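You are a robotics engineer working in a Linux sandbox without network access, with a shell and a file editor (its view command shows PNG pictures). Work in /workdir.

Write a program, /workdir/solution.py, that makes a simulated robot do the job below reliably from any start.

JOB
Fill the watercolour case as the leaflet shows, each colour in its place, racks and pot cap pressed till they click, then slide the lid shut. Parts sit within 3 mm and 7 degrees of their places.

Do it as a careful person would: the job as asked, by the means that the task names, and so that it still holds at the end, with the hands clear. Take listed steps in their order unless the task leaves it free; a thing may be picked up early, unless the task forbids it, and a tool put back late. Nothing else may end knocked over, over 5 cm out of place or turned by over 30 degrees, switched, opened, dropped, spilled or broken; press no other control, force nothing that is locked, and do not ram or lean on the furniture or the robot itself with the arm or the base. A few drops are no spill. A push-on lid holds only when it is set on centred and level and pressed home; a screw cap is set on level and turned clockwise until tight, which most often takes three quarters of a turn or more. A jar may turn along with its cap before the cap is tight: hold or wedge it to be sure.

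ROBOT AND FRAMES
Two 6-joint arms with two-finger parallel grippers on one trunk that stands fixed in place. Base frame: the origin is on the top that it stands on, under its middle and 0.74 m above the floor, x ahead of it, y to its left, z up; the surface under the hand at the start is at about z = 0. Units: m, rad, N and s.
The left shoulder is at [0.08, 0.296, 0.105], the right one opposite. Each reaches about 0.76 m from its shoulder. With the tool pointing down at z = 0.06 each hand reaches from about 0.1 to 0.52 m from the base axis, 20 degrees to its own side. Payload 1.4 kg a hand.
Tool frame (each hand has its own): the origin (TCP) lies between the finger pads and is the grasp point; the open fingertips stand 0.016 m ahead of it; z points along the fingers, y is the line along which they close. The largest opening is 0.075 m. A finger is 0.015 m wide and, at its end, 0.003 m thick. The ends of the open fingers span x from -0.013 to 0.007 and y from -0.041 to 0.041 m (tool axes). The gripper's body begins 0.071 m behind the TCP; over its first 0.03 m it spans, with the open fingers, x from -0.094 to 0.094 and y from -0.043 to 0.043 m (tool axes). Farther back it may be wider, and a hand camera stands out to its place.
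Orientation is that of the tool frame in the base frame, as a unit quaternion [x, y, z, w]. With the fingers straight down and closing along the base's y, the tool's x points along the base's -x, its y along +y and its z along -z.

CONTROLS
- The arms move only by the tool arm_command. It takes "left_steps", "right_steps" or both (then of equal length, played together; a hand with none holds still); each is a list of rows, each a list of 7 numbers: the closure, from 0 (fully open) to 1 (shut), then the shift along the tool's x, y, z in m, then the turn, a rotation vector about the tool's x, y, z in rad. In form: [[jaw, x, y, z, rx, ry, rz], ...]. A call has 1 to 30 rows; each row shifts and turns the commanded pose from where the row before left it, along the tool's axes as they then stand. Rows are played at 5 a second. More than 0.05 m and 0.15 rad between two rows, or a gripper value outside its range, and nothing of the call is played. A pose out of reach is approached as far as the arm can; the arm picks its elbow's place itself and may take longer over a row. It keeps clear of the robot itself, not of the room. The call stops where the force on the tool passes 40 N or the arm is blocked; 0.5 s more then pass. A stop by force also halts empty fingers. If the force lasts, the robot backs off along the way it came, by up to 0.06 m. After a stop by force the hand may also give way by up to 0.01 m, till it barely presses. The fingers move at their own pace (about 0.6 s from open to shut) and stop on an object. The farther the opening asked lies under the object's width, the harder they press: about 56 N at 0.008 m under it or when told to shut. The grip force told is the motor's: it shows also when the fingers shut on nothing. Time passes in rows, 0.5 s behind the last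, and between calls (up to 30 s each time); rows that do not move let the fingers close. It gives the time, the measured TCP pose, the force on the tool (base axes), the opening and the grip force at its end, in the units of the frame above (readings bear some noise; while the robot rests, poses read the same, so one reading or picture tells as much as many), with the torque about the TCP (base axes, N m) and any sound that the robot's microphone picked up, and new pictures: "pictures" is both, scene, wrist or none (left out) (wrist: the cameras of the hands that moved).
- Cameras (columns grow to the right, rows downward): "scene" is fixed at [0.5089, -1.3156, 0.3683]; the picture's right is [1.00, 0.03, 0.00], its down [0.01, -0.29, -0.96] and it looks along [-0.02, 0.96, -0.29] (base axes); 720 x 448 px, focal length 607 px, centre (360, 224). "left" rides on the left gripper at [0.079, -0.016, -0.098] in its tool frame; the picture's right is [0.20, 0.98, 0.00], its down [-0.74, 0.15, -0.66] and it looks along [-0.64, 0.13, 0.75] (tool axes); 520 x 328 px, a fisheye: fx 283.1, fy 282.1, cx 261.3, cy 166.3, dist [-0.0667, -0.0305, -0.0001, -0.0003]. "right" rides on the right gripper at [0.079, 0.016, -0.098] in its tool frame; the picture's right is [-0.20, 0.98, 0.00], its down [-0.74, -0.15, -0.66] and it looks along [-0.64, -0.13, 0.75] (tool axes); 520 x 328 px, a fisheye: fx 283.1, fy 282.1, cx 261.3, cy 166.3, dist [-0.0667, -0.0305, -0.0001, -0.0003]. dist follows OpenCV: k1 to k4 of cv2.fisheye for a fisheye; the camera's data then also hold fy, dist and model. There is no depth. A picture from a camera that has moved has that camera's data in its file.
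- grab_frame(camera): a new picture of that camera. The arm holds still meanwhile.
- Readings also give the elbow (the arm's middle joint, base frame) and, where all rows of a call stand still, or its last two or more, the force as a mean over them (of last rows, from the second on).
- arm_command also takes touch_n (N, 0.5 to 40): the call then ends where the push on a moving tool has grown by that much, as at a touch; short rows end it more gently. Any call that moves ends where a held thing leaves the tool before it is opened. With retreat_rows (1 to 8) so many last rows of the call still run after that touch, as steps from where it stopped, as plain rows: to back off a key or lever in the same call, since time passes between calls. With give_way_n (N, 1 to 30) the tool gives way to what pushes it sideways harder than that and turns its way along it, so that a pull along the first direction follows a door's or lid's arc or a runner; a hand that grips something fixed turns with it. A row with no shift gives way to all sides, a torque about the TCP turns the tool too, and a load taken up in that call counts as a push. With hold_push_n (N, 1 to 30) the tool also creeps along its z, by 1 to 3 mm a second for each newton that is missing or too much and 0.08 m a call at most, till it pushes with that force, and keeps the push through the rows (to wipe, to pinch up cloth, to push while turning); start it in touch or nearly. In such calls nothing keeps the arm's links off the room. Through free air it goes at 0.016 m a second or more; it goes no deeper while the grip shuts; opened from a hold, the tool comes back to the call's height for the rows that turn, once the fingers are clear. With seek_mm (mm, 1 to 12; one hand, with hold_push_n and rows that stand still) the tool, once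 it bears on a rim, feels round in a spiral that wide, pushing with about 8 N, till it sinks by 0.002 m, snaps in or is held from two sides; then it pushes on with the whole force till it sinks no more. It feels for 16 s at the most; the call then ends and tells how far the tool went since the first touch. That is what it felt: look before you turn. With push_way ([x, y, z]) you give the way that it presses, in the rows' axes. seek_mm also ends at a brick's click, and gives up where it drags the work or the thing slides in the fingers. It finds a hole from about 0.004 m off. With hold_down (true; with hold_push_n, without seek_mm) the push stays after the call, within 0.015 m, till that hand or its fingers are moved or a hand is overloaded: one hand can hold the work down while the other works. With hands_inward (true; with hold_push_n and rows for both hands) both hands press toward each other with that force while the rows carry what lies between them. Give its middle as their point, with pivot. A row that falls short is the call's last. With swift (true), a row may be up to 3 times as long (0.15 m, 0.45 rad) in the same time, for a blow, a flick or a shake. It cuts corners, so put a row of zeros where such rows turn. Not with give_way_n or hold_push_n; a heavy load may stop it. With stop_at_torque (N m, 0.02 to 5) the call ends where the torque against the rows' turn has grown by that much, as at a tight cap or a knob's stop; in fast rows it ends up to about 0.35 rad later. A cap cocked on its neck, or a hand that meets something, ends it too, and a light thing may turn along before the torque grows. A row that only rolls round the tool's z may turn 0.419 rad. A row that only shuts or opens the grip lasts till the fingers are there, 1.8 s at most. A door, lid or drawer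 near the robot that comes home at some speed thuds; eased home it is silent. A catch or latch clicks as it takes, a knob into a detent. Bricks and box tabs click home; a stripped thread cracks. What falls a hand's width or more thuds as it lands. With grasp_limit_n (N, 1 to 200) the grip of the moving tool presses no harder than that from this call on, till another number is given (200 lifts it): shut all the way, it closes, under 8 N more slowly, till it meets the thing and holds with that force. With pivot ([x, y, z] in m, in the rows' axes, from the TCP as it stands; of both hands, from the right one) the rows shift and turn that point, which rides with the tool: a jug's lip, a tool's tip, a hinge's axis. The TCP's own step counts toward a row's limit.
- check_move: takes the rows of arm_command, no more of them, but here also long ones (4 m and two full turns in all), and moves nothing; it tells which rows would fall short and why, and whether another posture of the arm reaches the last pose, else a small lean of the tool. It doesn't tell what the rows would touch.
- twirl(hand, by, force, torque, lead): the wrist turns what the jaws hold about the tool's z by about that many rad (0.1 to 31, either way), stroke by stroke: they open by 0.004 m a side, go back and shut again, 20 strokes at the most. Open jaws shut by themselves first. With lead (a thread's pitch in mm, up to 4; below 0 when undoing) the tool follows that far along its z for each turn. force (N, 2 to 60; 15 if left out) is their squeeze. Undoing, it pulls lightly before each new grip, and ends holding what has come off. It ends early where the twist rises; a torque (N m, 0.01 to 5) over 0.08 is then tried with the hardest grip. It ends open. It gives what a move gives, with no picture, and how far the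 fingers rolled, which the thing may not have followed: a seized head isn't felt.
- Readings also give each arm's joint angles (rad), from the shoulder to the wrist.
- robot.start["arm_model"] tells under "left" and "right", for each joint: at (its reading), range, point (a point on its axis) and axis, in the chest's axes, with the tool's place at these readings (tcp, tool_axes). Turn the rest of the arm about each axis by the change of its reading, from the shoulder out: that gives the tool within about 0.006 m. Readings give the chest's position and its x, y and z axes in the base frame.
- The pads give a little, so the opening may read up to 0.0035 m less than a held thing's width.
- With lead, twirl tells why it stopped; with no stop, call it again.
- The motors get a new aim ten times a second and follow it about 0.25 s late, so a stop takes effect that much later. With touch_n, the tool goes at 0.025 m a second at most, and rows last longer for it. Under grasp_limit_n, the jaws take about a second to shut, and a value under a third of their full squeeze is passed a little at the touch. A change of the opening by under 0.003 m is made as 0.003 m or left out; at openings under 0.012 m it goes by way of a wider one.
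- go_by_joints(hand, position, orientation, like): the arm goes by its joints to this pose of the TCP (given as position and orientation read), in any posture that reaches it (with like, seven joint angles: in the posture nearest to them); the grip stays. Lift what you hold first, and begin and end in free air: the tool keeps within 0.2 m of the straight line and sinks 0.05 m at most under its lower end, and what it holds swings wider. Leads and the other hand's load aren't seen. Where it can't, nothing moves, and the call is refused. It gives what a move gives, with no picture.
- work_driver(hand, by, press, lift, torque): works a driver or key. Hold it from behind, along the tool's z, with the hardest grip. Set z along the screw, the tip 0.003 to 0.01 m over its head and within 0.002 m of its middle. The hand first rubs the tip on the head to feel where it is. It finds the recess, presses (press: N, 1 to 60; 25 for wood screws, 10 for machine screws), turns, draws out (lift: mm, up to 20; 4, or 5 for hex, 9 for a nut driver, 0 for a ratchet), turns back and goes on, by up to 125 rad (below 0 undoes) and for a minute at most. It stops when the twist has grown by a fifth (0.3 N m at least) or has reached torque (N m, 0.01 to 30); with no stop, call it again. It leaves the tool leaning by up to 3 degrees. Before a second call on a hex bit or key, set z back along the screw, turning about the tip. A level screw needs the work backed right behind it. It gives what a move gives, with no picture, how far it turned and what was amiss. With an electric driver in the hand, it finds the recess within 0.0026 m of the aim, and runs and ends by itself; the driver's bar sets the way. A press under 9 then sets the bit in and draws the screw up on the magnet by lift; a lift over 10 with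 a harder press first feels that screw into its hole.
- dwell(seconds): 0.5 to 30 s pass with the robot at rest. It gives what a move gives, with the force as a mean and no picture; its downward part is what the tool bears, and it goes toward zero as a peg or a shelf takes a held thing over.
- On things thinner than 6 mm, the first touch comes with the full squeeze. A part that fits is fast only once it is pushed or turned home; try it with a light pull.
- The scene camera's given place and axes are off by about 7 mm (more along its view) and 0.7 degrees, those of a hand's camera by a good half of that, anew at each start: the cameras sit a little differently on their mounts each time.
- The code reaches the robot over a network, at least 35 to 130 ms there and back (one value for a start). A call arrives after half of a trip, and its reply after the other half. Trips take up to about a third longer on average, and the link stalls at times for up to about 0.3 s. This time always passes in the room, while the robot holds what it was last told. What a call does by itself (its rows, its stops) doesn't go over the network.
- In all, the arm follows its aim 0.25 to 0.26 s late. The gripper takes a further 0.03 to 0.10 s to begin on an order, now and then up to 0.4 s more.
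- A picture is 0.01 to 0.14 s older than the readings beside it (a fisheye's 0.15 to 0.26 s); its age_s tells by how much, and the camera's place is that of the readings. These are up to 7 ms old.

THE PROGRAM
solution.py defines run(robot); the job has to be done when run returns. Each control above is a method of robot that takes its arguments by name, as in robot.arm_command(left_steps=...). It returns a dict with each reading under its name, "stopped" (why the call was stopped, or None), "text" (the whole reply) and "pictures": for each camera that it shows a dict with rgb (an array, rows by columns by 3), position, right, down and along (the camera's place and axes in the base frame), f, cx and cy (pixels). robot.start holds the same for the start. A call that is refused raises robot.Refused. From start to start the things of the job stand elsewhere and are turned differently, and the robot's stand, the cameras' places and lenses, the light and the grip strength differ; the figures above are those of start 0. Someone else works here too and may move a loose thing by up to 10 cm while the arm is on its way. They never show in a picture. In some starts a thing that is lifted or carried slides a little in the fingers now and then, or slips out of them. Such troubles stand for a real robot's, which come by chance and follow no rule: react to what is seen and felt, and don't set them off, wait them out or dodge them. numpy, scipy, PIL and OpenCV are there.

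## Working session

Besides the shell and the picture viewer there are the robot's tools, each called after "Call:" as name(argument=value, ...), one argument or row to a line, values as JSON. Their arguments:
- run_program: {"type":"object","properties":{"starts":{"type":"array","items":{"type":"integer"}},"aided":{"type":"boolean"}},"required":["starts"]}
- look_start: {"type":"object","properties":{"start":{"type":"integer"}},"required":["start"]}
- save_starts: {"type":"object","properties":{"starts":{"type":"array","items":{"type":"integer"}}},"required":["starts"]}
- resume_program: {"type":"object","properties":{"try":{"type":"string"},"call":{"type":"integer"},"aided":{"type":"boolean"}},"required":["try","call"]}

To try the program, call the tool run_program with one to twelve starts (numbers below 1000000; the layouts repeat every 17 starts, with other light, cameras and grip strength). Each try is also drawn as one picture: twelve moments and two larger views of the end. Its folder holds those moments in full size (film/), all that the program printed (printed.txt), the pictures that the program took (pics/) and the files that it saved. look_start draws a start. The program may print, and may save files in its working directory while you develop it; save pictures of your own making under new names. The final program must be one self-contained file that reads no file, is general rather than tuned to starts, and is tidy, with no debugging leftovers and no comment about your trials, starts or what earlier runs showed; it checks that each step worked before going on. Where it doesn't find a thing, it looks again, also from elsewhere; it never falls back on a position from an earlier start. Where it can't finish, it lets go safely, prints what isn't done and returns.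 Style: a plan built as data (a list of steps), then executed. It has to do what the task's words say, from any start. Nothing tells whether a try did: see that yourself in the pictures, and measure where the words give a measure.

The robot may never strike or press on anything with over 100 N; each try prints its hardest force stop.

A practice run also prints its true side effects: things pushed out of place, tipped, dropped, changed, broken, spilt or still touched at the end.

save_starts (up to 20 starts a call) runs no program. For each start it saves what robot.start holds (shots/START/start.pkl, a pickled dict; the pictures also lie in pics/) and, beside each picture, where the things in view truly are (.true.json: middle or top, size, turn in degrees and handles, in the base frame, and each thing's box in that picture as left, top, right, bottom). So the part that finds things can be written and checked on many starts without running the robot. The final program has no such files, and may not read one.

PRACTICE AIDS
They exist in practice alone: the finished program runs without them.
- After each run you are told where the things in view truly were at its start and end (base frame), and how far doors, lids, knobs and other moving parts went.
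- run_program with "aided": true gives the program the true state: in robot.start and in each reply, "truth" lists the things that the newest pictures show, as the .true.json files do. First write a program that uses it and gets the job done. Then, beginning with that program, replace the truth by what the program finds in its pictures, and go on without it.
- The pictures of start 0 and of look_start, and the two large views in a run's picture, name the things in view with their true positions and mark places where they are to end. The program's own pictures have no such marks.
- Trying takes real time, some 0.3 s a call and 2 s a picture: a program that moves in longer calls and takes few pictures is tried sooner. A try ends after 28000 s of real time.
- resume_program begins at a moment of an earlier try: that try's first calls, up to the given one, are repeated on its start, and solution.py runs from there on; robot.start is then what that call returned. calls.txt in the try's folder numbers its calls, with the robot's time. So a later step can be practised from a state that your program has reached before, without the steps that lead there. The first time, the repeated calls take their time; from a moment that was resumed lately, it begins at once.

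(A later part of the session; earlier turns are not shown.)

```bash
cd /workdir && python - <<'EOF'
from ed import *
sub('src/i_find.py','elif room.mishaps and kind is not BRUSH_KIND:','elif room.mishaps and kind in (RACK_KIND, LID_KIND):')
sub('src/i_find.py','''    parts = [examine(kind, guess, views, (0.004, 0.004, 0.002, 0.08, 0.08, 0.08)) for guess in guesses]
    return [replace(part, score=part.score - 0.1) for part in parts]
''','''    parts = [examine(kind, guess, views, (0.004, 0.004, 0.002, 0.08, 0.08, 0.08)) for guess in guesses]
    return [replace(part, score=part.score - 0.07) for part in parts]
''')
EOF
./build.sh; grep -n "TROUBLE" runs/071_start217/notes.txt | cut -c1-110; awk '/STEP pot s/{f=1} f' runs/071_start217/notes.txt | grep -v "relocate\|find_box\| case [01]\|miss\|settle\|EXC $\|  >>\| touch \| put \[\| feel:\| ways \| sweeps\| open N\| down \[" | sed "s/np.float64//g; s/ None//g; s/'//g" | cut -c1-170 | head -48
```

```text
36:134 TROUBLE cool rack the left arm was held up: stopped in row 6 (left hand): the held thing left the tool;
82:228 TROUBLE orange pan the pan is not where it was t1 349s
298:560 TROUBLE black pan the black pan would not go in t2 843s
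389:714 TROUBLE pot the right arm was held up: stopped in row 7 (right hand): the held thing left the tool; th
409:880 TROUBLE pot the pot was not found t4 1272s
442:1163 TROUBLE pot the pot was not found t5 1555s
462:1324 TROUBLE pot the pot was not found t6 1712s
482:1481 TROUBLE pot the pot was not found t7 1875s
515:1758 TROUBLE pot the pot was not found t8 2174s
705 STEP pot s17 1050s
705 == pot right True cost 0.1 r 0.23 tilt 13>0 w 38 c 0.0
708 spot pot [0.77] [1.7 3.6 2.2 | 0.7 2.1 1.7] tilt 13
711 spot pot [0.76] [0.1 -0.3 -0.2 | -0.1 -0.1 -0.0] tilt 13
713 gap 36.4 17.8 [-0.  -0.8  0.5]
714 TROUBLE pot the right arm was held up: stopped in row 7 (right hand): the held thing left the tool; the commanded pose is now the measured one t3 1060s
742 search 8 views; found [(brush, (0.67)), (pot, (0.5))] 18
748   again [(lid, (0.93)), (cap, (0.96)), (brush, (0.67))] 17
748 STEP pot
874 search 37 views; found [(lid, (0.93)), (brush, (0.7)), (cap, (0.96)), (pot, (0.43))] 18
880   again [(lid, (0.93)), (brush, (0.7)), (cap, (0.96))] 17
880 TROUBLE pot the pot was not found t4 1272s
1012 search 38 views; found [(lid, (0.89)), (brush, (0.62)), (cap, (0.95)), (pot, (0.52))] 18
1032   again [(lid, (0.89)), (brush, (0.75)), (cap, (0.96))] 17
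1032 STEP pot
1155 search 36 views; found [(lid, (0.93)), (brush, (0.77)), (cap, (0.94)), (pot, (0.44))] 18
1163   again [(lid, (0.93)), (brush, (0.77)), (cap, (0.94))] 17
1163 TROUBLE pot the pot was not found t5 1555s
1186 search 7 views; found [(pot, (0.37))] 18
1193   again [(lid, (0.93)), (brush, (0.77)), (cap, (0.94))] 17
1193 STEP pot
1316 search 36 views; found [(lid, (0.92)), (brush, (0.68)), (cap, (0.94)), (pot, (0.37))] 18
1324   again [(lid, (0.92)), (brush, (0.68)), (cap, (0.94))] 17
1324 TROUBLE pot the pot was not found t6 1712s
1343 search 6 views; found [(lid, (0.93)), (pot, (0.39))] 18
1349   again [(brush, (0.68)), (cap, (0.94)), (lid, (0.93))] 17
1349 STEP pot
1473 search 36 views; found [(lid, (0.91)), (brush, (0.74)), (cap, (0.93)), (pot, (0.63))] 18
1481   again [(lid, (0.91)), (brush, (0.74)), (cap, (0.93))] 17
1481 TROUBLE pot the pot was not found t7 1875s
1604 search 36 views; found [(lid, (0.91)), (brush, (0.65)), (cap, (0.93)), (pot, (0.36))] 18
1618   again [(lid, (0.89)), (brush, (0.69)), (cap, (0.93))] 17
1618 STEP pot
1750 search 39 views; found [(lid, (0.91)), (brush, (0.71)), (cap, (0.96)), (pot, (0.39))] 18
1758   again [(lid, (0.91)), (brush, (0.71)), (cap, (0.96))] 17
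1758 TROUBLE pot the pot was not found t8 2174s
1780 search 7 views; found [(lid, (0.94)), (pot, (0.63))] 18
1786   again [(brush, (0.71)), (cap, (0.96)), (lid, (0.94)), (pot, (0.58))] 18
1786 STEP pot
1786 == pot right False cost 0.4 r 0.25 tilt 27>40 w 38 c 0.0
1789 spot pot [0.63, 0.61] [-1.5 1.2 0.2 | 2.1 0.8 0.5] tilt 92
1792 spot pot [0.46] [1.3 -0.1 -0.2 | -0.6 -0.2 -0.9] tilt 92
1794 gap 37.4 18.4 [ 0.9 -1.2  0.8]
1799 held [0.74, 0.75, 0.79] 57 [-0.1 -0.3 0.6 | -0.1 -0.3 0.3] gap 37.1
1805 spot pot [0.67] [1.8 2.5 -1.1 | 0.0 0.2 -0.1] tilt 0
1805 == pot right True cost 0.0 r 0.29 tilt 0>0 w 38 c 0.0
1808 spot pot [0.75] [-1.3 -4.7 -1.5 | 0.1 0.1 -0.1] tilt 0
1811 spot pot [0.72] [-1.5 1.3 -0.1 | 0.2 -0.0 -0.1] tilt 0
```

```bash
cd /workdir && cat > t159.py <<'EOF'
from dl import *
from lib import *
r='071_start217';w=loadck(r,'t4');room=w.room;V,_=views_of(r);lib.note=lambda *a:None
T=[p[1] for p in V[1792].e['parts'] if p[0]=='pot'][0];print(T[:3,3]/MM,T[:3,2])
ims=[];m=apply(T,POT_KIND.middle)
for a,b in ((715,748),(749,880),(881,1032),(1760,1786)):
    views=[v for c,v in V.items() if a<=c<=b];vs=best_views(views,POT_KIND,T)
    p=resting_part(room,POT_KIND,levelled(T),views);print(a,'%.2f m %.2f'%(p.score,merit(room,p)),p.tone,mm(between(T,p.T)))
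    for v in vs:
        f=fit(v,pot_wire,T,(.003,.003,.002,.02,.02,.1),(9,6,4,2.5));u=v.project(m[None])[0];im=canvas(v,4,1);overlay(im,v,pot_wire,f.T,4);x,y=(u*4).astype(int);im=np.pad(im,((150,150),(150,150),(0,0)));im=im[y:y+300,x:x+300].copy();cv2.putText(im,'%.2f'%f.score,(4,16),0,.55,(0,255,255),2);ims.append(im)
sheet(ims,6)
EOF
python t159.py; grep -n "def cup_wire\|def pot_wire\|def well_wire\|def round_wire" -A14 src/f_parts.py | head -50
```

```text
[ 296.6541 -347.3932   19.9821] [ 0.3502 -0.9359 -0.0389]
715 0.65 m 0.65 [12.0342 12.2498 12.3935] [1.3 -2.1 -2.1 | -7.6 13.2 -0.5]
749 0.72 m 0.72 [11.6559 11.6983 11.5865] [1.4 -1.1 -2.3 | -8.5 12.8 0.7]
881 0.66 m 0.66 [12.1134 11.9971 11.9535] [1.3 -1.3 -2.1 | -7.3 13.3 -0.7]
1760 0.66 m 0.66 [12.7511 12.5971 12.6821] [1.5 -1.1 -2.1 | -7.2 13.3 -0.2]
```

View /workdir/pics/a.png

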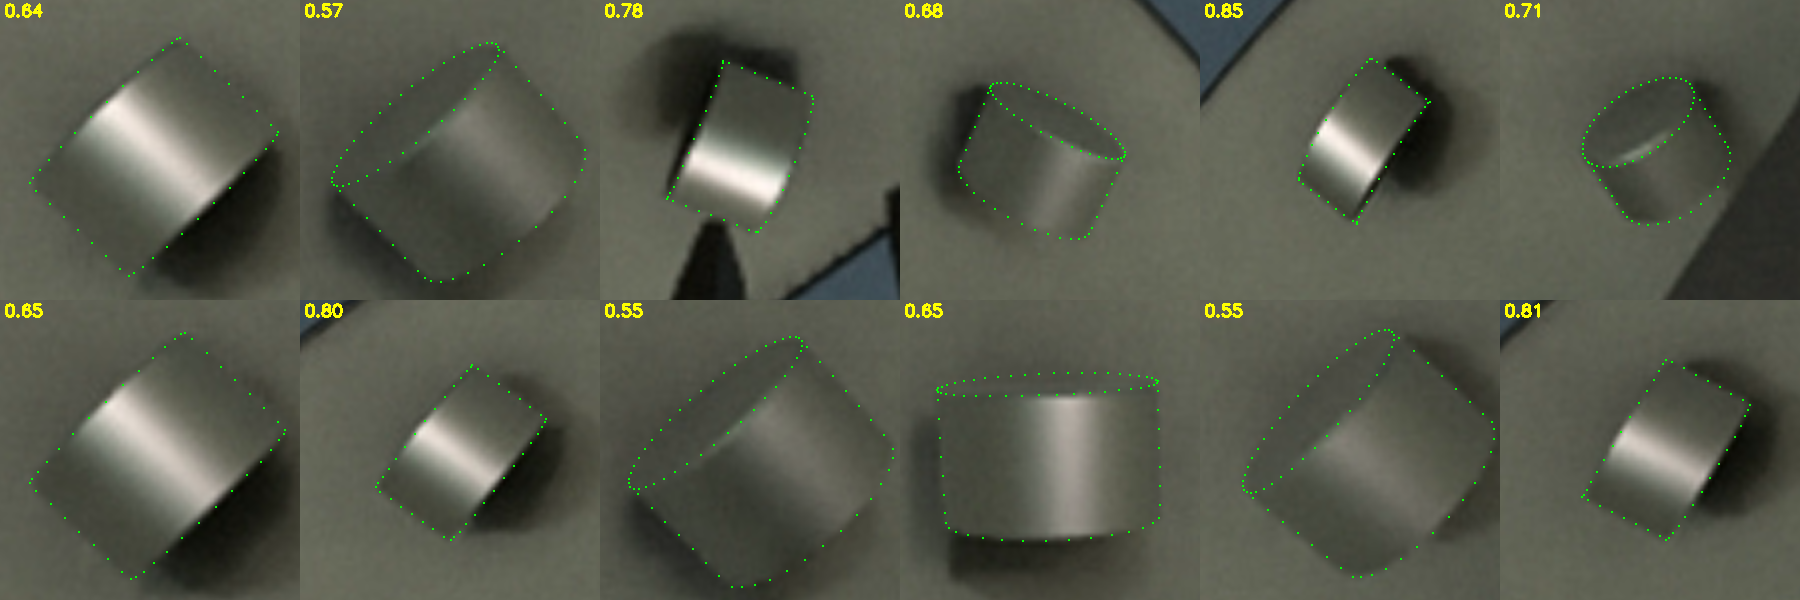

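```bash
cd /workdir && grep -n "class Mosaic" -A62 src/b_vision.py; cat > t160.py <<'EOF'
from dl import *
from lib import *
r='071_start217';w=loadck(r,'t4');room=w.room;V,_=views_of(r);lib.note=lambda *a:None
T=[p[1] for p in V[1792].e['parts'] if p[0]=='pot'][0];m=apply(T,POT_KIND.middle)
hulls=[apply(room.case.T,CASE_KIND.corners),apply(room.leaflet,MM*leaflet_corners())]
for a,b in ((715,742),(715,748),(749,874),(749,880),(881,1032),(1033,1163),(1164,1193),(1760,1786)):
    views=[v.without(hulls) for c,v in V.items() if a<=c<=b];P=bench_points(room,True)
    if b-a<50: P=P[norm(P-m)<.24]
    plan=cache(lambda h:Mosaic(views,room.ground,P[:,:2].min(0),P[:,:2].max(0),h))
    C=[c for c in candidates(room,views,POT_KIND,POT_KIND.rests[1],plan) if room.vacant(Part(POT_KIND,c))]
    print(a,b,len(C),[(k,np.round((apply(c,POT_KIND.middle)-m)[:2]/MM).tolist(),round(np.arccos(c[:3,2]@T[:3,2])/DEG),round(resting_part(room,POT_KIND,c,views).score,2)) for k,c in enumerate(C) if norm((apply(c,POT_KIND.middle)-m)[:2])<.02])
EOF
python t160.py | sed 's/np.float64//g'
```

```text
715 742 152 [(6, [-5.0, -6.0], 177, (0.59)), (7, [-5.0, -6.0], 3, (0.58)), (48, [-19.0, -4.0], 93, (0.25)), (49, [-19.0, -4.0], 87, (0.25)), (78, [11.0, -9.0], 93, (0.33)), (79, [11.0, -9.0], 87, (0.31))]
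715 748 152 [(28, [-5.0, -4.0], 177, (0.54)), (29, [-5.0, -4.0], 3, (0.53)), (50, [8.0, -6.0], 93, (0.38)), (51, [8.0, -6.0], 87, (0.4))]
749 874 146 [(46, [14.0, 3.0], 177, (0.67)), (47, [14.0, 3.0], 3, (0.46)), (116, [2.0, -7.0], 85, (0.45)), (117, [2.0, -7.0], 95, (0.46))]
749 880 146 [(42, [14.0, 3.0], 177, (0.67)), (43, [14.0, 3.0], 3, (0.46)), (108, [2.0, -7.0], 85, (0.45)), (109, [2.0, -7.0], 95, (0.46))]
881 1032 154 [(38, [4.0, 0.0], 177, (0.66)), (39, [4.0, 0.0], 3, (0.66)), (54, [13.0, 3.0], 177, (0.42)), (55, [13.0, 3.0], 3, (0.43)), (58, [-7.0, -3.0], 177, (0.42)), (59, [-7.0, -3.0], 3, (0.43))]
1033 1163 148 [(66, [-8.0, -4.0], 177, (0.48)), (67, [-8.0, -4.0], 3, (0.48)), (76, [13.0, 3.0], 177, (0.58)), (77, [13.0, 3.0], 3, (0.44)), (104, [7.0, -6.0], 93, (0.42)), (105, [7.0, -6.0], 87, (0.41))]
1164 1193 148 [(78, [-5.0, -7.0], 177, (0.59)), (79, [-5.0, -7.0], 3, (0.59)), (82, [11.0, -7.0], 101, (0.35)), (83, [11.0, -7.0], 79, (0.35))]
1760 1786 116 [(4, [-7.0, -4.0], 177, (0.62)), (5, [-7.0, -4.0], 3, (0.62)), (6, [7.0, 0.0], 177, (0.66)), (7, [7.0, 0.0], 3, (0.66)), (24, [14.0, 3.0], 177, (0.36)), (25, [14.0, 3.0], 3, (0.36))]
```

```bash
cd /workdir && grep -n "class Mosaic" src/*.py; grep -h "class Mosaic" -A66 src/*.py
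```

```text
src/f_parts.py:152:class Mosaic:
class Mosaic:
    """Several views merged into a plan of the edges, and of what is blue, at a height over the ground."""
    STEP, WAYS = 0.0015, 12

    def __init__(self, views, ground, low, high, height):
        x, y = np.meshgrid(*(np.arange(a, b, self.STEP) for a, b in zip(low, high)))
        self.points = np.dstack([x, y, ground(np.dstack([x, y, 0 * x]), 0.01) + height])
        edges, (self.seen, self.blue) = np.zeros(x.shape + (2,), np.float32), np.zeros((2, *x.shape), np.float32)
        for view in views:
            rows, columns = np.nonzero(worth(view, self.points[::8, ::8]) > 0.01)
            if len(rows) == 0:
                continue
            window = tuple(slice(max(0, 8 * i.min() - 8), 8 * i.max() + 8) for i in (rows, columns))
            weight = cv2.erode(np.float32(worth(view, self.points[window])), np.ones((3, 3)))
            plan = sample(view.tone, view.project(self.points[window]))
            gx, gy = (cv2.Sobel(plan, cv2.CV_32F, *order, scale=1 / 8) for order in ((1, 0), (0, 1)))
            tensor = np.dstack([(gx * gx - gy * gy).mean(2), 2 * (gx * gy).mean(2), (gx * gx + gy * gy).mean(2)])
            tensor = cv2.GaussianBlur(tensor, (0, 0), 0.9)
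            edges[window] += tensor[..., :2] * (weight / (tensor[..., 2] + 0.16 ** 2))[..., None]
            self.seen[window] += weight
            self.blue[window] += weight * ramp(warmth(plan), -0.5, -0.8)
        edges /= self.seen[..., None] + 0.01
        angles = 2 * np.pi * np.arange(self.WAYS) / self.WAYS
        self.maps = [np.pad(edges @ np.float32([-np.cos(a), -np.sin(a)]), 100) for a in angles]

    def peaks(self, wire, period):
        """The level poses that best fit a wire seen from above, the best first."""
        wire = wire[np.linspace(0, len(wire) - 1, min(len(wire), 56)).astype(int)]
        height, width = self.seen.shape
        best, turn = np.full((height, width), -1, np.float32), np.zeros((height, width))
        for yaw in np.arange(0, period + 1e-6, np.clip(0.003 / norm(wire[:, :2]).max(), 0.035, 0.17)):
            spots = np.round(apply(rot_z(yaw), wire[:, :3]) / self.STEP).astype(int) + 100
            ways = np.round((np.arctan2(wire[:, 4], wire[:, 3]) + yaw) * self.WAYS / np.pi).astype(int) % self.WAYS
            total = np.zeros((height, width), np.float32)
            for (u, v, _), way in zip(spots, ways):
                total += self.maps[way][v:v + height, u:u + width]
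            turn[total > best] = yaw
            np.maximum(best, total, out=best)
        return [pose(self.points[spot]) @ rot_z(turn[spot]) for spot in summits(best / len(wire), 0.17)[:80]]

    def blue_spots(self):
        """The middles of wide blue things, the widest first."""
        share = cv2.GaussianBlur(self.blue / (self.seen + 0.01), (0, 0), 8)
        return [pose(self.points[spot]) for spot in summits(share, 0.35)[:4]]
```

```bash
cd /workdir && python - <<'EOF'
from ed import *
sub('src/i_find.py','''                    found += [resting_part(room, kind, T, outside) for T in places[:2 * room.missing(kind) + 8]]
''','''                    rolling = kind.round and way_up > 0     # it shows poorly in a plan
                    found += [resting_part(room, kind, T, outside) for T in places[:90 if rolling else 2 * room.missing(kind) + 8]]
''')
EOF
./build.sh; for r in 715-748 749-880 1033-1163 1164-1193; do K=pot R=.9 N=3 python t141.py 071_start217 t4 $r | tail -4 | cut -c1-200; done
```

```text
10 0 6s lid(461 -231 12 t1 s0.93 sup -4.1) brush(310 -177 18 t1 s0.66 sup -1.4) cap(115 -171 4 t1 s0.85 sup -0.4) pot(298 -363 18 t91 s0.46 sup -0.5)
   rest pot(298 -363 18 t91 s0.54 sup -0.5) m0.54 True [11.8 11.9 12. ]
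   rest pot(298 -363 18 t90 s0.53 sup -0.3) m0.53 True [11.7 11.7 11.8]
   rest pot(69 -220 18 t90 s0.52 sup 0.1) m0.52 True [10.9 10.8 11.1]
43 0 10s lid(460 -229 13 t1 s0.93 sup -4.0) brush(310 -173 18 t0 s0.70 sup -0.2) cap(110 -167 4 t0 s0.96 sup -0.2) pot(305 -359 17 t91 s0.59 sup -0.7)
   rest pot(305 -359 17 t91 s0.67 sup -0.7) m0.67 True [11.8 11.9 11.8]
   rest pot(83 -397 18 t90 s0.51 sup -0.3) m0.51 True [8.9 8.8 8.9]
   rest pot(83 -397 18 t90 s0.50 sup -0.1) m0.50 True [8.9 8.8 8.9]
42 0 10s lid(460 -227 12 t1 s0.93 sup -5.6) brush(308 -173 18 t0 s0.77 sup -0.7) cap(109 -167 4 t1 s0.93 sup -0.6) pot(307 -358 18 t91 s0.50 sup -0.3)
   rest pot(307 -358 18 t91 s0.58 sup -0.3) m0.58 True [11.8 11.7 11.7]
   rest pot(525 324 18 t90 s0.49 sup -6.0) m0.49 True [12.2 12.2 12.2]
   rest pot(525 324 18 t90 s0.49 sup -6.0) m0.49 True [12.2 12.2 12.2]
9 0 6s lid(460 -230 10 t1 s0.90 sup -8.0) brush(310 -176 18 t1 s0.71 sup -1.4) cap(111 -170 4 t0 s0.91 sup -0.2) pot(498 -335 18 t90 s0.52 sup 0.1)
   rest pot(498 -335 18 t90 s0.60 sup 0.1) m0.60 True [12.3 12.6 12.5]
   rest pot(498 -335 18 t90 s0.60 sup 0.1) m0.60 True [12.3 12.6 12.5]
   rest pot(472 -336 18 t90 s0.53 sup 0.0) m0.53 True [12.3 12.7 12.6]
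```

```bash
cd /workdir && python - <<'EOF'
from ed import *
sub('src/i_find.py','''                    rolling = kind.round and way_up > 0     # it shows poorly in a plan
                    found += [resting_part(room, kind, T, outside) for T in places[:90 if rolling else 2 * room.missing(kind) + 8]]
''','''                    count = 90 if kind.round and way_up and room.mishaps else 2 * room.missing(kind) + 8
                    found += [resting_part(room, kind, T, outside) for T in places[:count]]
''')
sub('src/i_find.py','if kind is PAN_KIND and way_up:     # with its paint hidden it looks like any white corner','if way_up:      # a part that has fallen over looks like any white corner')
EOF
./build.sh; for r in 715-748 1164-1193 1194-1324; do K=pot R=.9 N=3 python t141.py 071_start217 t4 $r | tail -3 | cut -c1-200; done; grep "TROUBLE" runs/071_start214/notes.txt | cut -c1-150;  awk '/STEP pot cap s/{f=1} f' runs/071_start214/notes.txt | grep -v "relocate\|find_box\| case [01]\|miss\|settle\|EXC $\|  >>\| touch \| put \[\| feel:\| ways \| sweeps\| open N\| down \[" | sed "s/np.float64//g; s/ None//g; s/'//g" | cut -c1-150 | head -44
```

```text
   rest pot(298 -363 18 t91 s0.54 sup -0.5) m0.54 True [11.8 11.9 12. ]
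   rest pot(298 -363 18 t90 s0.53 sup -0.3) m0.53 True [11.7 11.7 11.8]
   rest pot(69 -220 18 t90 s0.52 sup 0.1) m0.52 True [10.9 10.8 11.1]
   rest pot(62 -222 17 t90 s0.43 sup -0.6) m0.43 True [8.8 8.8 8.9]
   rest pot(62 -222 17 t91 s0.43 sup -0.9) m0.43 True [8.8 8.8 9. ]
   rest pot(500 -330 12 t1 s0.41 sup -0.1) m0.41 True [12.2 12.6 12.6]
   rest pot(302 -359 18 t90 s0.62 sup -0.1) m0.62 True [12.5 12.5 12.7]
   rest pot(302 -359 18 t91 s0.62 sup -0.3) m0.62 True [12.5 12.5 12.7]
   rest pot(505 315 21 t102 s0.45 sup -5.0) m0.45 True [10.3 10.7 11.2]
205 TROUBLE red pan the pan is not where it was t0 313s
345 TROUBLE teal pan the pan is not where it was t1 500s
392 TROUBLE teal pan the pan is not where it was t2 543s
575 TROUBLE brown pan the pan is not where it was t3 783s
790 TROUBLE pot cap the cap is not where it was t4 1092s
821 TROUBLE pot cap the cap is not where it was t5 1126s
951 TROUBLE pot cap the cap is not where it was t6 1289s
985 TROUBLE pot cap the cap is not where it was t7 1318s
1045 TROUBLE pot cap the right arm was held up: stopped in row 1 (right hand): the force on the tool passed its limit at 40 N (the readings are from a
781 STEP pot cap s18 1078s
781 == drag cap gain 1.2 [ 0. -0.  9.] [-67.9 -67.9   0. ] tilt 50
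784 spot cap [0.96] [0.3 0.7 2.9 | -0.7 -1.0 -0.1] tilt 10
784   mouth 0.35 32 False
787 drawn [-64.5 -57.   -0. ] [3.9 10.5 -8.9 | 1.5 0.3 1.8] [4.2 0.1 2.3]
790 spot cap [0.03, 0.02] [-5.9 21.1 -0.7 | 0.0 0.0 0.0] tilt 0
790 TROUBLE pot cap the cap is not where it was t4 1092s
812 search 7 views; found [(cap, (0.93))] 18
812 STEP pot cap
812 == drag cap gain 1.2 [0. 0. 9.] [-67.9 -67.9   0. ] tilt 50
815 spot cap [0.95] [2.7 3.7 0.2 | -0.1 -1.0 -0.5] tilt 11
815   mouth 0.12 32 False
818 drawn [-68.5 -57.7  -0. ] [0.3 7.7 -9.8 | 1.1 0.7 1.3] [ 7.1 -2.9  1.9]
821 spot cap [0.00, 0.00] [2.0 16.8 0.0 | 0.0 0.0 0.0] tilt 0
821 TROUBLE pot cap the cap is not where it was t5 1126s
936 search 32 views; found [(lid, (0.89)), (brush, (0.63)), (cap, (0.93))] 18
942   again [(lid, (0.89)), (brush, (0.67)), (cap, (0.94))] 18
942 STEP pot cap
942 == drag cap gain 1.1 [-0.  0.  9.] [-67.9 -67.9   0. ] tilt 53
945 spot cap [0.95, 0.56] [0.5 -4.1 1.2 | -1.1 -1.2 -0.0] tilt 9
945   mouth 0.34 32 False
948 drawn [-62.4 -54.8  -0. ] [6.4 13.8 -8.9 | 1.6 0.4 2.4] [ 5.6 -2.2  1.9]
951 spot cap [0.00] [-17.9 -8.6 0.0 | 0.0 -0.0 -0.0] tilt 0
951 TROUBLE pot cap the cap is not where it was t6 1289s
976 search 8 views; found [(cap, (0.77))] 18
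976 STEP pot cap
976 == drag cap gain 1.0 [-21.2   6.2   4.5] [-67.9 -67.9   0. ] tilt 56
979 spot cap [0.93] [3.8 3.0 3.1 | -0.2 0.2 1.1] tilt 92
982 drawn [-88.4 -69.2  -0. ] [-17.3 -0.7 -31.5 | 2.9 4.2 -1.6] [ 4.8 -3.9 -0.3]
985 spot cap [0.15] [1.5 26.2 0.4 | -0.0 0.0 5.6] tilt 90
985 TROUBLE pot cap the cap is not where it was t7 1318s
1007 search 7 views; found [(cap, (0.8))] 18
1007 STEP pot cap
1007 == drag cap gain 1.5 [-0. -0.  9.] [-67.9  67.9   0. ] tilt 40
1010 spot cap [0.94] [1.8 2.0 3.5 | 0.1 0.0 -0.0] tilt 2
1010   mouth 0.44 32 False
1013 drawn [-70.5  70.8  -0. ] [-4.6 1.6 -6.6 | 0.7 1.0 -0.3] [ 3.3 -2.7  1.8]
1016 spot cap [0.88] [3.4 -2.7 2.0 | 0.1 0.0 -0.0] tilt 0
1016   mouth 0.48 30 False
1016 == pot cap right False cost 0.5 r 0.58 tilt 30>30 w 43 c 0.0
1020 spot cap [0.81] [-1.0 0.2 -0.6 | 0.2 0.4 0.1] tilt 0
1020   mouth 0.52 32 False
1023 spot cap [0.86] [-0.8 1.1 -0.8 | 0.1 0.6 0.2] tilt 1
1025 gap 42.8 19.3 [-0.5 -0.8 -1.7]
```

```bash
cd /workdir && W=170 ./ev.sh 071_start214 1026 1046; grep -h -B7 "passed its limit" runs/071_start218/notes.txt runs/071_start219/notes.txt | grep -v "EXC $\|>>" | sed "s/np.float64//g; s/ None//g; s/'//g" | cut -c1-150
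```

```text
1029 held [0.97, 0.97, 0.97] 30 [-1.1 -0.2 -0.0 | 0.4 0.2 -0.2] gap 42.8
1035 spot cap [0.91] [-0.2 -1.7 -0.7 | 0.1 0.3 0.0] tilt 0
1035 == pot cap right True cost 0.7 r 0.31 tilt 0>0 w 43 c 0.0
1038 spot cap [0.91] [-0.8 2.9 2.5 | 0.0 0.1 0.0] tilt 0
1038 replan gap -1272.9 [-0.7 2.9 9.0 | -56.1 -170.9 0.0]
1038 == pot cap right False cost 1.6 r 0.31 tilt 45>45 w 43 c 0.0
1041 spot cap [0.85] [1.6 -2.3 -1.3 | 0.3 0.6 -0.1] tilt 179
1044 spot cap [0.87] [1.3 -1.9 -1.3 | -0.1 0.2 3.8] tilt 179
1045 TROUBLE pot cap the right arm was held up: stopped in row 1 (right hand): the force on the tool passed its limit at 40 N (the readings are from after the stop); the 
745 spot pan black [0.86, 0.51] [-1.9 8.6 -1.9 | 2.6 -3.2 1.5] tilt 14
745   colour black black 0.9 [7.7 7.8 7.6]
747 feel: seen -0.3 felt [2.4 2.4] [ 0.8 -0.8 11. ] step 14 depth 8
748 spot pan black [0.55] [1.3 -0.2 1.0 | -0.2 -0.9 -4.0] tilt 14
748 miss [ 0.6 -0.5  4.7]
750 gap 19.1 53.2 [ 0.8 -1.  -0.2]
754 held [0.60, 0.44, 0.43] 15 [-1.0 -0.3 -0.5 | 0.1 0.4 -0.0] gap 19.1
755 TROUBLE black pan the right arm was held up: stopped in row 7 (right hand): the force on the tool passed its limit at 40 N (the readings are from 
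--
652 spot well [0.78] [3.9 -1.7 2.1 | 0.2 -0.2 0.1] tilt 15
654 feel: seen -0.8 felt [3.1 3.1] [0.1 0.8 4. ] step 14 depth 8
655 spot well [0.71] [-3.8 2.0 -1.4 | 2.7 2.0 2.4] tilt 15
655 miss [-5.9  1.2  8. ]
657 settle [ 0.  -0.1  1.3] [-0.0 19000.0 -30000.0 | 1088.6 -57.3 -229.2] [-1000.0 1500.0 -600.0 | 57.3 45.8 -63.0]
658 gap 31.5 16.5 [ 1.7 -0.7  1.9]
662 held [0.40, 0.84, 0.84] 9 [0.6 -0.1 2.0 | -0.2 16.7 0.4] gap 31.5
663 TROUBLE outer well the right arm was held up: stopped in row 9 (right hand): the force on the tool passed its limit at 53 N (the readings are from
```

```bash
cd /workdir && awk '$1>=1035 && $1<=1110' runs/071_start214/notes.txt | grep "mouth\|TROUBLE\|==\|search\|feel" | cut -c1-120; python vw.py 071_start214 1035 1038 1041 1044 -s 2 -z 90 -c 4 >/dev/null; cp pics/a.png pics/b.png; awk '$1>=750 && $1<=757' runs/071_start218/notes.txt | cut -c1-200;  awk '$1>=658 && $1<=664' runs/071_start219/notes.txt | cut -c1-200; python vw.py 071_start218 748 754 -s 1.2 -c 2 > /dev/null; cp pics/a.png pics/c.png;  python vw.py 071_start219 655 662 -s 1.2 -c 2 >/dev/null; python -c "
import cv2,numpy as np
a=[cv2.imread('pics/%s.png'%n) for n in 'bca'];W=max(i.shape[1] for i in a);cv2.imwrite('pics/a.png',np.vstack([np.pad(i,((0,0),(0,W-i.shape[1]),(0,0))) for i in a]))"
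```

```text
1035   mouth 0.47 32 False
1035 == pot cap right True cost 0.7 r 0.31 tilt 0>0 w 43 c 0.0
1038   mouth 0.56 32 False
1038 == pot cap right False cost 1.6 r 0.31 tilt 45>45 w 43 c 0.0
1043 feel: seen -2.0 felt [-0.1 -0.1] [-6.9  9.6 18.9] step 14 depth 8
1045 TROUBLE pot cap the right arm was held up: stopped in row 1 (right hand): the force on the tool passed its limit at
750 gap 19.1 53.2 [ 0.8 -1.  -0.2]
754 held ['0.60', '0.44', '0.43'] 15 [-1.0 -0.3 -0.5 | 0.1 0.4 -0.0] gap 19.1
755   >> stops so far: 1, the hardest at 40 N | stopped in row 7 (right hand): the force on the tool passed its limit at 40 N (the readings are from after the stop); the commanded pose is now the meas
755 EXC 
755 TROUBLE black pan the right arm was held up: stopped in row 7 (right hand): the force on the tool passed its limit at 40 N (the readings are from after the stop); the commanded pose is now the mea
756   >> stops so far: 1, the hardest at 40 N
757   >> stops so far: 1, the hardest at 40 N
658 gap 31.5 16.5 [ 1.7 -0.7  1.9]
662 held ['0.40', '0.84', '0.84'] 9 [0.6 -0.1 2.0 | -0.2 16.7 0.4] gap 31.5
663   >> stops so far: 1, the hardest at 53 N | stopped in row 9 (right hand): the force on the tool passed its limit at 53 N (the readings are from after the stop); the commanded pose is now the meas
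663 EXC 
663 TROUBLE outer well the right arm was held up: stopped in row 9 (right hand): the force on the tool passed its limit at 53 N (the readings are from after the stop); the commanded pose is now the me
664   >> stops so far: 1, the hardest at 53 N
```

View /workdir/pics/a.png

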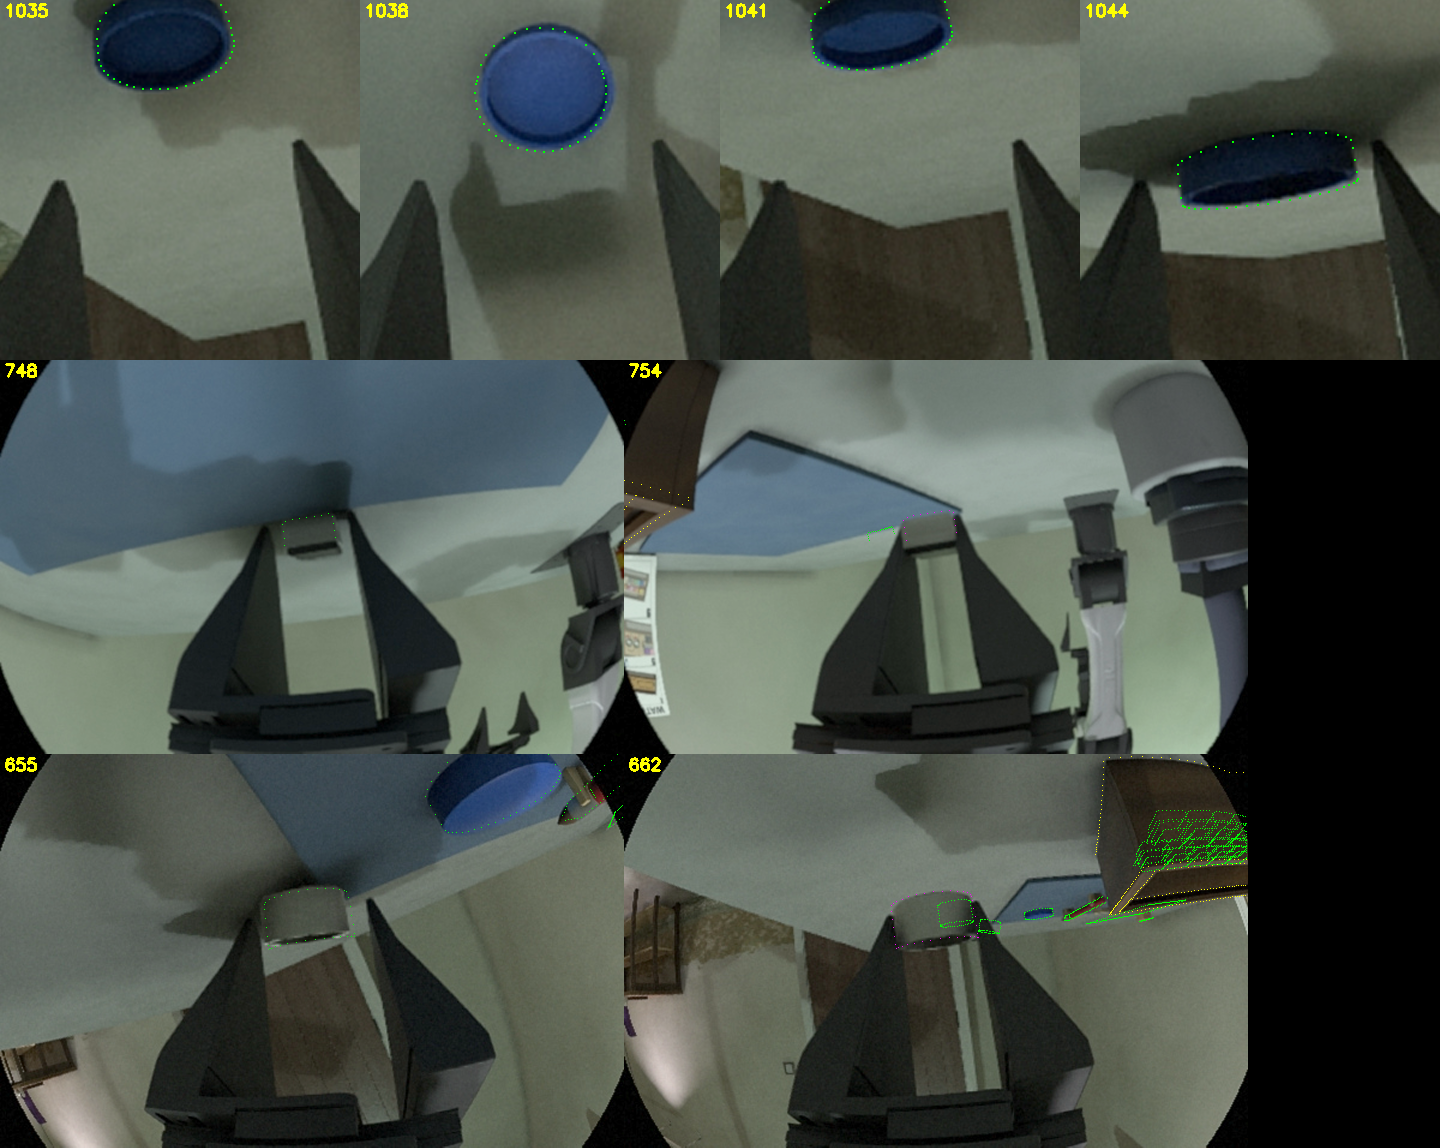

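```bash
cd /workdir && cat > t161.py <<'EOF'
from dl import *
from lib import *
for r,c in (('071_start218',755),('071_start219',663),('071_start214',1045)):
    t=[l.split()[-2] for l in open('runs/%s/notes.txt'%r) if l.startswith('%d TROUBLE'%c)][0];w=loadck(r,t);a=w.busy;room=w.room
    P=pickle.load(open('runs/%s/log.pkl'%r,'rb'));rep={k:x for k,n,kw,x in P['log']}
    hb=placed(a.tool,hand_balls(a.side,a.gap));k=(hb[:,2]-hb[:,3]).argmin();up,fo,_=arm_balls(a.root,a.q)
    print(r,'tilt %.0f'%(tilt_of(a.tool@DOWN)/DEG),'pad',apply(a.tool,PAD)/MM,'lowest hand',hand_balls(a.side,a.gap)[k]/MM,'%.1f'%((hb[k,2]-hb[k,3])/MM),'fore %.1f'%((fo[:,2]-fo[:,3]).min()/MM),'clear %.1f'%(room.clearance(a,a.q[None],a.gap)[0]/MM),np.round(a.q/DEG))
    for k in (c-2,c-1,c,c+1):
        if 'right_position' in rep[k]: print('  ',k,np.array(rep[k]['right_position'])/MM,rep[k]['right_contact_force'],rep[k]['right_moment'])
    print(rep[c]['stopped'][100:330])
EOF
python t161.py; grep -h "== black pan" runs/071_start218/notes.txt | head -3; grep -h "== outer well" runs/071_start219/notes.txt | head -3; sed -n '/^def tool_costs/,/^def /p' src/j_grasps.py; sed -n '/def clearance/,/def /p' src/g_room.py
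```

```text
071_start218 tilt 45 pad [143.5669 -20.9921  12.1985] lowest hand [  4.5  -10.85  14.     2.  ] 6.4 fore 156.6 clear 6.4 [ 73. -21. 155.  -0.   0.  -0.]
   753 [141.3 -47.8  69.7] [1.2, 1.5, 1.3] [-0.08, 0.02, 0.04]
   755 [143.8 -29.3  21.4] [1.4, 1.4, -0.9] [-0.03, 0.0, 0.02]
   756 [144.3 -29.5  21.4] [-0.9, 0.7, 0.4] [-0.02, 0.0, -0.02]
 after the stop); the commanded pose is now the measured one
071_start219 tilt 56 pad [ 274.4165 -471.0245   18.7025] lowest hand [  87.   18. -107.   25.] -10.9 fore 146.9 clear -10.9 [-38. -34. 168. -10.  -0.   0.]
   661 [ 268.6 -465.7   68.4] [1.0, -1.4, 1.2] [0.09, -0.01, 0.01]
   663 [ 267.8 -465.    26. ] [-0.5, 1.1, 5.4] [0.69, 0.79, -0.05]
   664 [ 267.8 -465.5   26.8] [-0.8, 0.8, 1.0] [0.02, 0.0, 0.02]
 after the stop); the commanded pose is now the measured one
071_start214 tilt 45 pad [ 267.3299 -537.2351    7.5981] lowest hand [ 4.5 27.5 14.   2. ] 1.5 fore 152.5 clear 1.5 [-48. -13. 151.  -3.  -1.  -0.]
   1043 [ 261.3 -535.7   18.6] [-6.9, 9.6, 18.9] [-0.15, 0.5, -0.34]
   1045 [ 261.2 -536.5   19.4] [-0.6, 1.4, 2.5] [-0.02, 0.12, -0.08]
   1046 [ 261.3 -536.4   19.5] [-0.6, 1.6, 0.8] [-0.02, 0.0, -0.01]
 after the stop); the commanded pose is now the measured one
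742 == black pan right False cost 0.5 r 0.54 tilt 29>45 w 20 c 0.0
880 == black pan right True cost 0.1 r 0.41 tilt 8>8 w 30 c 0.0
648 == outer well right False cost 1.9 r 0.67 tilt 48>45 w 32 c 0.0
696 == outer well right True cost 0.3 r 0.51 tilt 15>15 w 32 c 0.0
def tool_costs(room, arm, tools, opening, boxes, leeway=0.02):
    """How awkward it is to bring the tool to each pose from its hover; infinite where that can't be done."""
    q = inverse(arm.root, np.array([tools, hover(tools, 0.012), hover(tools)]))
    slack, tilt = arm.slack(q).min(0), tilt_of(tools @ DOWN)
    costs, able = np.full(slack.shape, np.inf), (slack > leeway) & (tilt < 65 * DEG)
    if able.any():
        q = q[:, able]
        gaps = in_batches(lambda some: room.clearance(arm, some, opening, None, boxes, planning=True), q.swapaxes(0, 1), 100).T
        gaps[0] += 0.002
        costs[able] = (np.where(gaps.min(0) > 0.002, ramp(gaps.min(0), 0.006, 0.002) + 2 * ramp(gaps[1:].min(0), 0.006, 0.002), np.inf)
                       + 3 * ramp(arm.self_gap(q[0], opening), 0.014, 0.003) + 1.5 * ramp((q - arm.bend(q))[0, :, 2], 0.7, 0.42)
                       + 0.03 * np.abs(q[0, :, 4:]) @ (3, 1))
    for T in room.mishaps:
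        costs += 1.5 * ramp(norm(tools[..., :3, 3] - T[:3, 3]), 0.12, 0.07) * ramp(norm(norm(tools[..., :3, :3] - T[:3, :3])), 0.6, 0.15)
    return costs + (tilt / (45 * DEG)) ** 2 + 0.6 * ramp(slack, 0.25, 0.02)


def grasp_costs(room, arm, grasps, poses, boxes, taking, seating):
    def clearance(self, arm, q, gap, load=None, boxes=None, planning=False):
        """How clear of everything an arm is at each of the angles q, with load as balls in the tool frame."""
        upper, fore, tool = arm_balls(arm.root, q)
        balls = hand_balls(arm.side, gap) if load is None else np.vstack([load, hand_balls(arm.side, gap)])
        hand = placed(tool, balls)
        whole = np.concatenate([hand[..., ::2, :], hand[..., -1:, :], fore, upper[..., 3:, :]], -2)
        other = self.other(arm)
        other = other.outline(self.parked(other) if planning else other.q)
        return np.min([self.low_gap(np.concatenate([hand, fore[..., -2:, :]], -2), self.boxes([arm.held]) if boxes is None else boxes),
                       self.high_gap(whole), ball_gap(whole, other) - 0.035,
                       2 * arm.self_gap(q, gap), 0.7 * arm.slack(q)], 0)

    def way_out(self, arm, q, length):
```

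```bash
cd /workdir && python - <<'EOF'
from ed import *
sub('src/k_handler.py','''        arm = move.arm
        self.spot_held(arm, self.go(arm, hover(move.end @ inv(arm.hold))))
        wanted = move.end @ inv(arm.hold)
        arm.glide(hover(wanted, 0.012), shift(z=0.002) @ wanted, still=0)
''','''        arm, planned = move.arm, move.end @ inv(move.arm.hold)
        self.spot_held(arm, self.go(arm, hover(planned)))
        wanted = move.end @ inv(arm.hold)
        if self.room.clearance(arm, arm.reach(wanted[None]), arm.gap)[0] < -0.002:     # it has turned in the fingers
            points = apply(planned @ arm.hold, part.kind.rim)
            wanted = shift(z=max(0, (self.room.support(points, 0) - points[:, 2]).max())) @ planned
        arm.glide(hover(wanted, 0.012), still=0)
        arm.glide(shift(z=0.002) @ wanted, pace=0.006, still=0)
''')
EOF
./build.sh; sed -n 1,79p src/f_parts.py | grep -n "def cap_wire\|def cup_wire\|def drum\|def ring\|def pot_wire\|def well_wire" ; grep -h "def ring" -A6 src/*.py; grep -h "def cap_wire" -A8 src/*.py; grep -h "def pot_wire" -A6 src/*.py; grep -h "^def fit" -A32 src/b_vision.py
cat > t162.py <<'EOF'
# gather the views in which a cap's mouth was tested
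from dl import *
from lib import *
import glob,re
lib.note=lambda *a:None
out=[]
for D in sorted(glob.glob('runs/06[2-9]*')+glob.glob('runs/071*')):
    try: lines=open(D+'/notes.txt').read().split('\n')
    except Exception: continue
    cs=[int(l.split()[0]) for k,l in enumerate(lines) if ' mouth ' in l and 'spot cap' in lines[k-1]]
    if not cs: continue
    try: V,_=views_of(D[5:])
    except Exception: continue
    for c in cs:
        if c not in V: continue
        v=V[c];T=[p[1] for p in v.e['parts'] if p[0]=='cap'][0];T=T if T[2,2]>0 else T@CAP_KIND.overturn
        T=sweep(v,cap_wire,T,.016,0,.021);f=close_fit(v,CAP_KIND,cap_wire,T,np.diag([.003,.003,.004,.03,.03,.05])**2,(6,4,2.5))
        if f.score>.4: out.append((D[5:8]+D[14:],c,v.e,f.T))
pickle.dump(out,open('caps.pkl','wb'));print(len(out))
EOF
python t162.py; grep -n "def views_of" -A14 vw.py
```

```text
def ring(radius, z, look, x=0.0, y=0.0, count=32):
    c, s = np.cos(np.arange(count) * 2 * np.pi / count), np.sin(np.arange(count) * 2 * np.pi / count)
    return np.c_[MM * (x + radius * c), MM * (y + radius * s), np.full(count, MM * z), -s, c, 0 * c, np.full(count, look)]


def facing(wire, eye, slant=0.0):
    """Which samples of a level, anticlockwise outline lie on sides that the eye sees, at least at a slant."""
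def cap_wire(eye, up=UP):
    return cylinder_wire(*CAP, eye, BLUE, BLUE)


BRUSH_RADIUS, BRUSH_BUTT, BRUSH_NECK, BRUSH_FERRULE, BRUSH_TIP = 4.0, -78, 41, 64.5, 79


def brush_wire(eye, up=UP):
    """The outline of the handle, ferrule and hair; the origin lies on the axis, x runs to the tip."""
def pot_wire(eye, up=UP):
    return cylinder_wire(*POT, eye, ANY)


def cap_wire(eye, up=UP):
    return cylinder_wire(*CAP, eye, BLUE, BLUE)

def fit(view, wire_of, T, spread, reaches=(8, 5, 3, 2), paint=None, blocked=None, hidden=None, start=None):
    """The pose near T at which a wire lies on the picture's edges.

    spread holds the doubt in T as six deviations or as a covariance, both for a nudge.
    """
    blocked = view.blocked if blocked is None else blocked
    prior = np.diag(1 / np.square(spread)) if np.ndim(spread) == 1 else np.linalg.inv(spread)
    now = T if start is None else start
    for reach in np.repeat(reaches, 2):
        wire = wire_of(apply(inv(now), view.eye), now[2, :3])
        points = apply(now, wire[:, :3])
        pixels = view.project(points)
        shown = view.sees(pixels, blocked)
        if hidden is not None:
            shown &= ~hidden(points, view.eye)
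        if shown.sum() < 6:
            return Fit(now, 0.0, 0, np.zeros((6, 6)))
        wire, points, pixels = wire[shown], points[shown], pixels[shown]
        slopes = np.stack([view.project(points + 1e-5 * e) - pixels for e in np.eye(3)], 2) / 1e-5
        tangents = unit(np.einsum("nij,nj->ni", slopes, wire[:, 3:6] @ now[:3, :3].T))
        normals = tangents[:, ::-1] * (1, -1)
        across = np.einsum("ni,nij->nj", normals, slopes)
        J = np.c_[across, np.cross(points - now[:3, 3], across)]
        offsets, strengths = edge_strength(view, pixels, normals, wire[:, 6], reach + 1, blocked, paint)
        step, rows, moved = np.zeros(6), np.arange(len(J)), between(T, now)
        for _ in range(5):
            misses = offsets - (J @ step)[:, None]
            weights = strengths * np.exp(-0.5 * (misses / (reach / 2.5)) ** 2)
            best = weights.argmax(1)
            weight = weights[rows, best] / (0.3 + 0.1 * reach) ** 2
            info = J.T @ (J * weight[:, None])
            step = np.linalg.solve(info + prior, J.T @ (weight * offsets[rows, best]) - prior @ moved)
        now = nudge(now, step)
57
5:def views_of(r):
6-    L=pickle.load(open(rundir(r)+'/log.pkl','rb'));out={}
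7-    for e in L['views']:
8-        v=View(dict(rgb=e['rgb'] if e['rgb'].ndim==3 else cv2.imdecode(e['rgb'],1),f=e['focal'][0],fy=e['focal'][1],cx=e['centre'][0],cy=e['centre'][1],dist=e['dist'],position=e['T'][:3,3],right=e['T'][:3,0],down=e['T'][:3,1],along=e['T'][:3,2]))
9-        v.balance(e['gain']);v.blocked=np.unpackbits(e['blocked'])[:v.blocked.size].reshape(v.blocked.shape)>0;v.tool,v.gap,v.e=e['tool'],e['gap'],e;out[e['call']]=v
10-    return out,L['log']
11-def crop(im,v,p,half,sc):
12-    u,r=(v.project(p)*sc).astype(int);h=int(half*sc);u=np.clip(u,h,im.shape[1]-h);r=np.clip(r,min(h,im.shape[0]//2),im.shape[0]-min(h,im.shape[0]//2))
13-    return im[max(r-h,0):r+h,u-h:u+h]
14-if __name__=='__main__':
15-    import argparse
16-    ap=argparse.ArgumentParser();ap.add_argument('run');ap.add_argument('calls',nargs='*',type=int);ap.add_argument('-s',type=float,default=1);ap.add_argument('-c',type=int,default=2);ap.add_argument('-z',type=int,default=0);ap.add_argument('-n',action='store_true')
17-    a=ap.parse_intermixed_args();V,_=views_of(a.run);ims=[]
18-    for c in a.calls or V:
19-        v=V[c];im=canvas(v,a.s,.8)
```

```bash
cd /workdir && cat > t163.py <<'EOF'
from dl import *
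from lib import *
def mk(e):
    v=View(dict(rgb=cv2.imdecode(e['rgb'],1),f=e['focal'][0],fy=e['focal'][1],cx=e['centre'][0],cy=e['centre'][1],dist=e['dist'],position=e['T'][:3,3],right=e['T'][:3,0],down=e['T'][:3,1],along=e['T'][:3,2]))
    v.balance(e['gain']);v.blocked=np.unpackbits(e['blocked'])[:v.blocked.size].reshape(v.blocked.shape)>0;return v
ims=[];rows=[]
for r,c,e,T in pickle.load(open('caps.pkl','rb')):
    v=mk(e);m=apply(T,CAP_KIND.middle);eye=apply(inv(T),v.eye)
    old=fit(v,lambda e,u:ring(18.5,9,BRIGHT)*(1,1,1,-1,-1,-1,1),T,[.0003]*3+[.005]*3,(2,)).score
    P=apply(T,ring(1,9,ANY)[:1,:3]*0+np.vstack([ring(q,9,ANY,count=24)[:,:3] for q in (4,8,11,14,15.5,17)]));px=v.project(P);t=sample(v.tone,px)[v.sees(px)].sum(1)/3
    spread=np.percentile(t,90)-np.percentile(t,8) if len(t)>30 else 0
    u=v.project(m[None])[0];sc=min(3,.021*0+60/(283*.021/norm(m-v.eye))*.9);im=canvas(v,sc,.8);x,y=(u*sc).astype(int);im=np.pad(im,((75,75),(75,75),(0,0)));im=im[y:y+150,x:x+150].copy()
    if im.shape[:2]!=(150,150): continue
    cv2.putText(im,'%.2f %.1f'%(old,spread),(2,13),0,.5,(0,255,255),1);cv2.putText(im,r[3:],(2,145),0,.4,(0,255,255),1);rows.append((old,im))
sheet([im for o,im in sorted(rows,key=lambda x:x[0])],12)
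EOF
python t163.py; grep -n "self.tone =" -B3 -A3 src/b_vision.py; grep -n "^CAP\b\|^CAP \|CAP =" src/*.py
```

```text
src/b_vision.py:265:WELL, POT, CAP = (16.2, 17), (18.8, 24), (21.1, 8.8)
```

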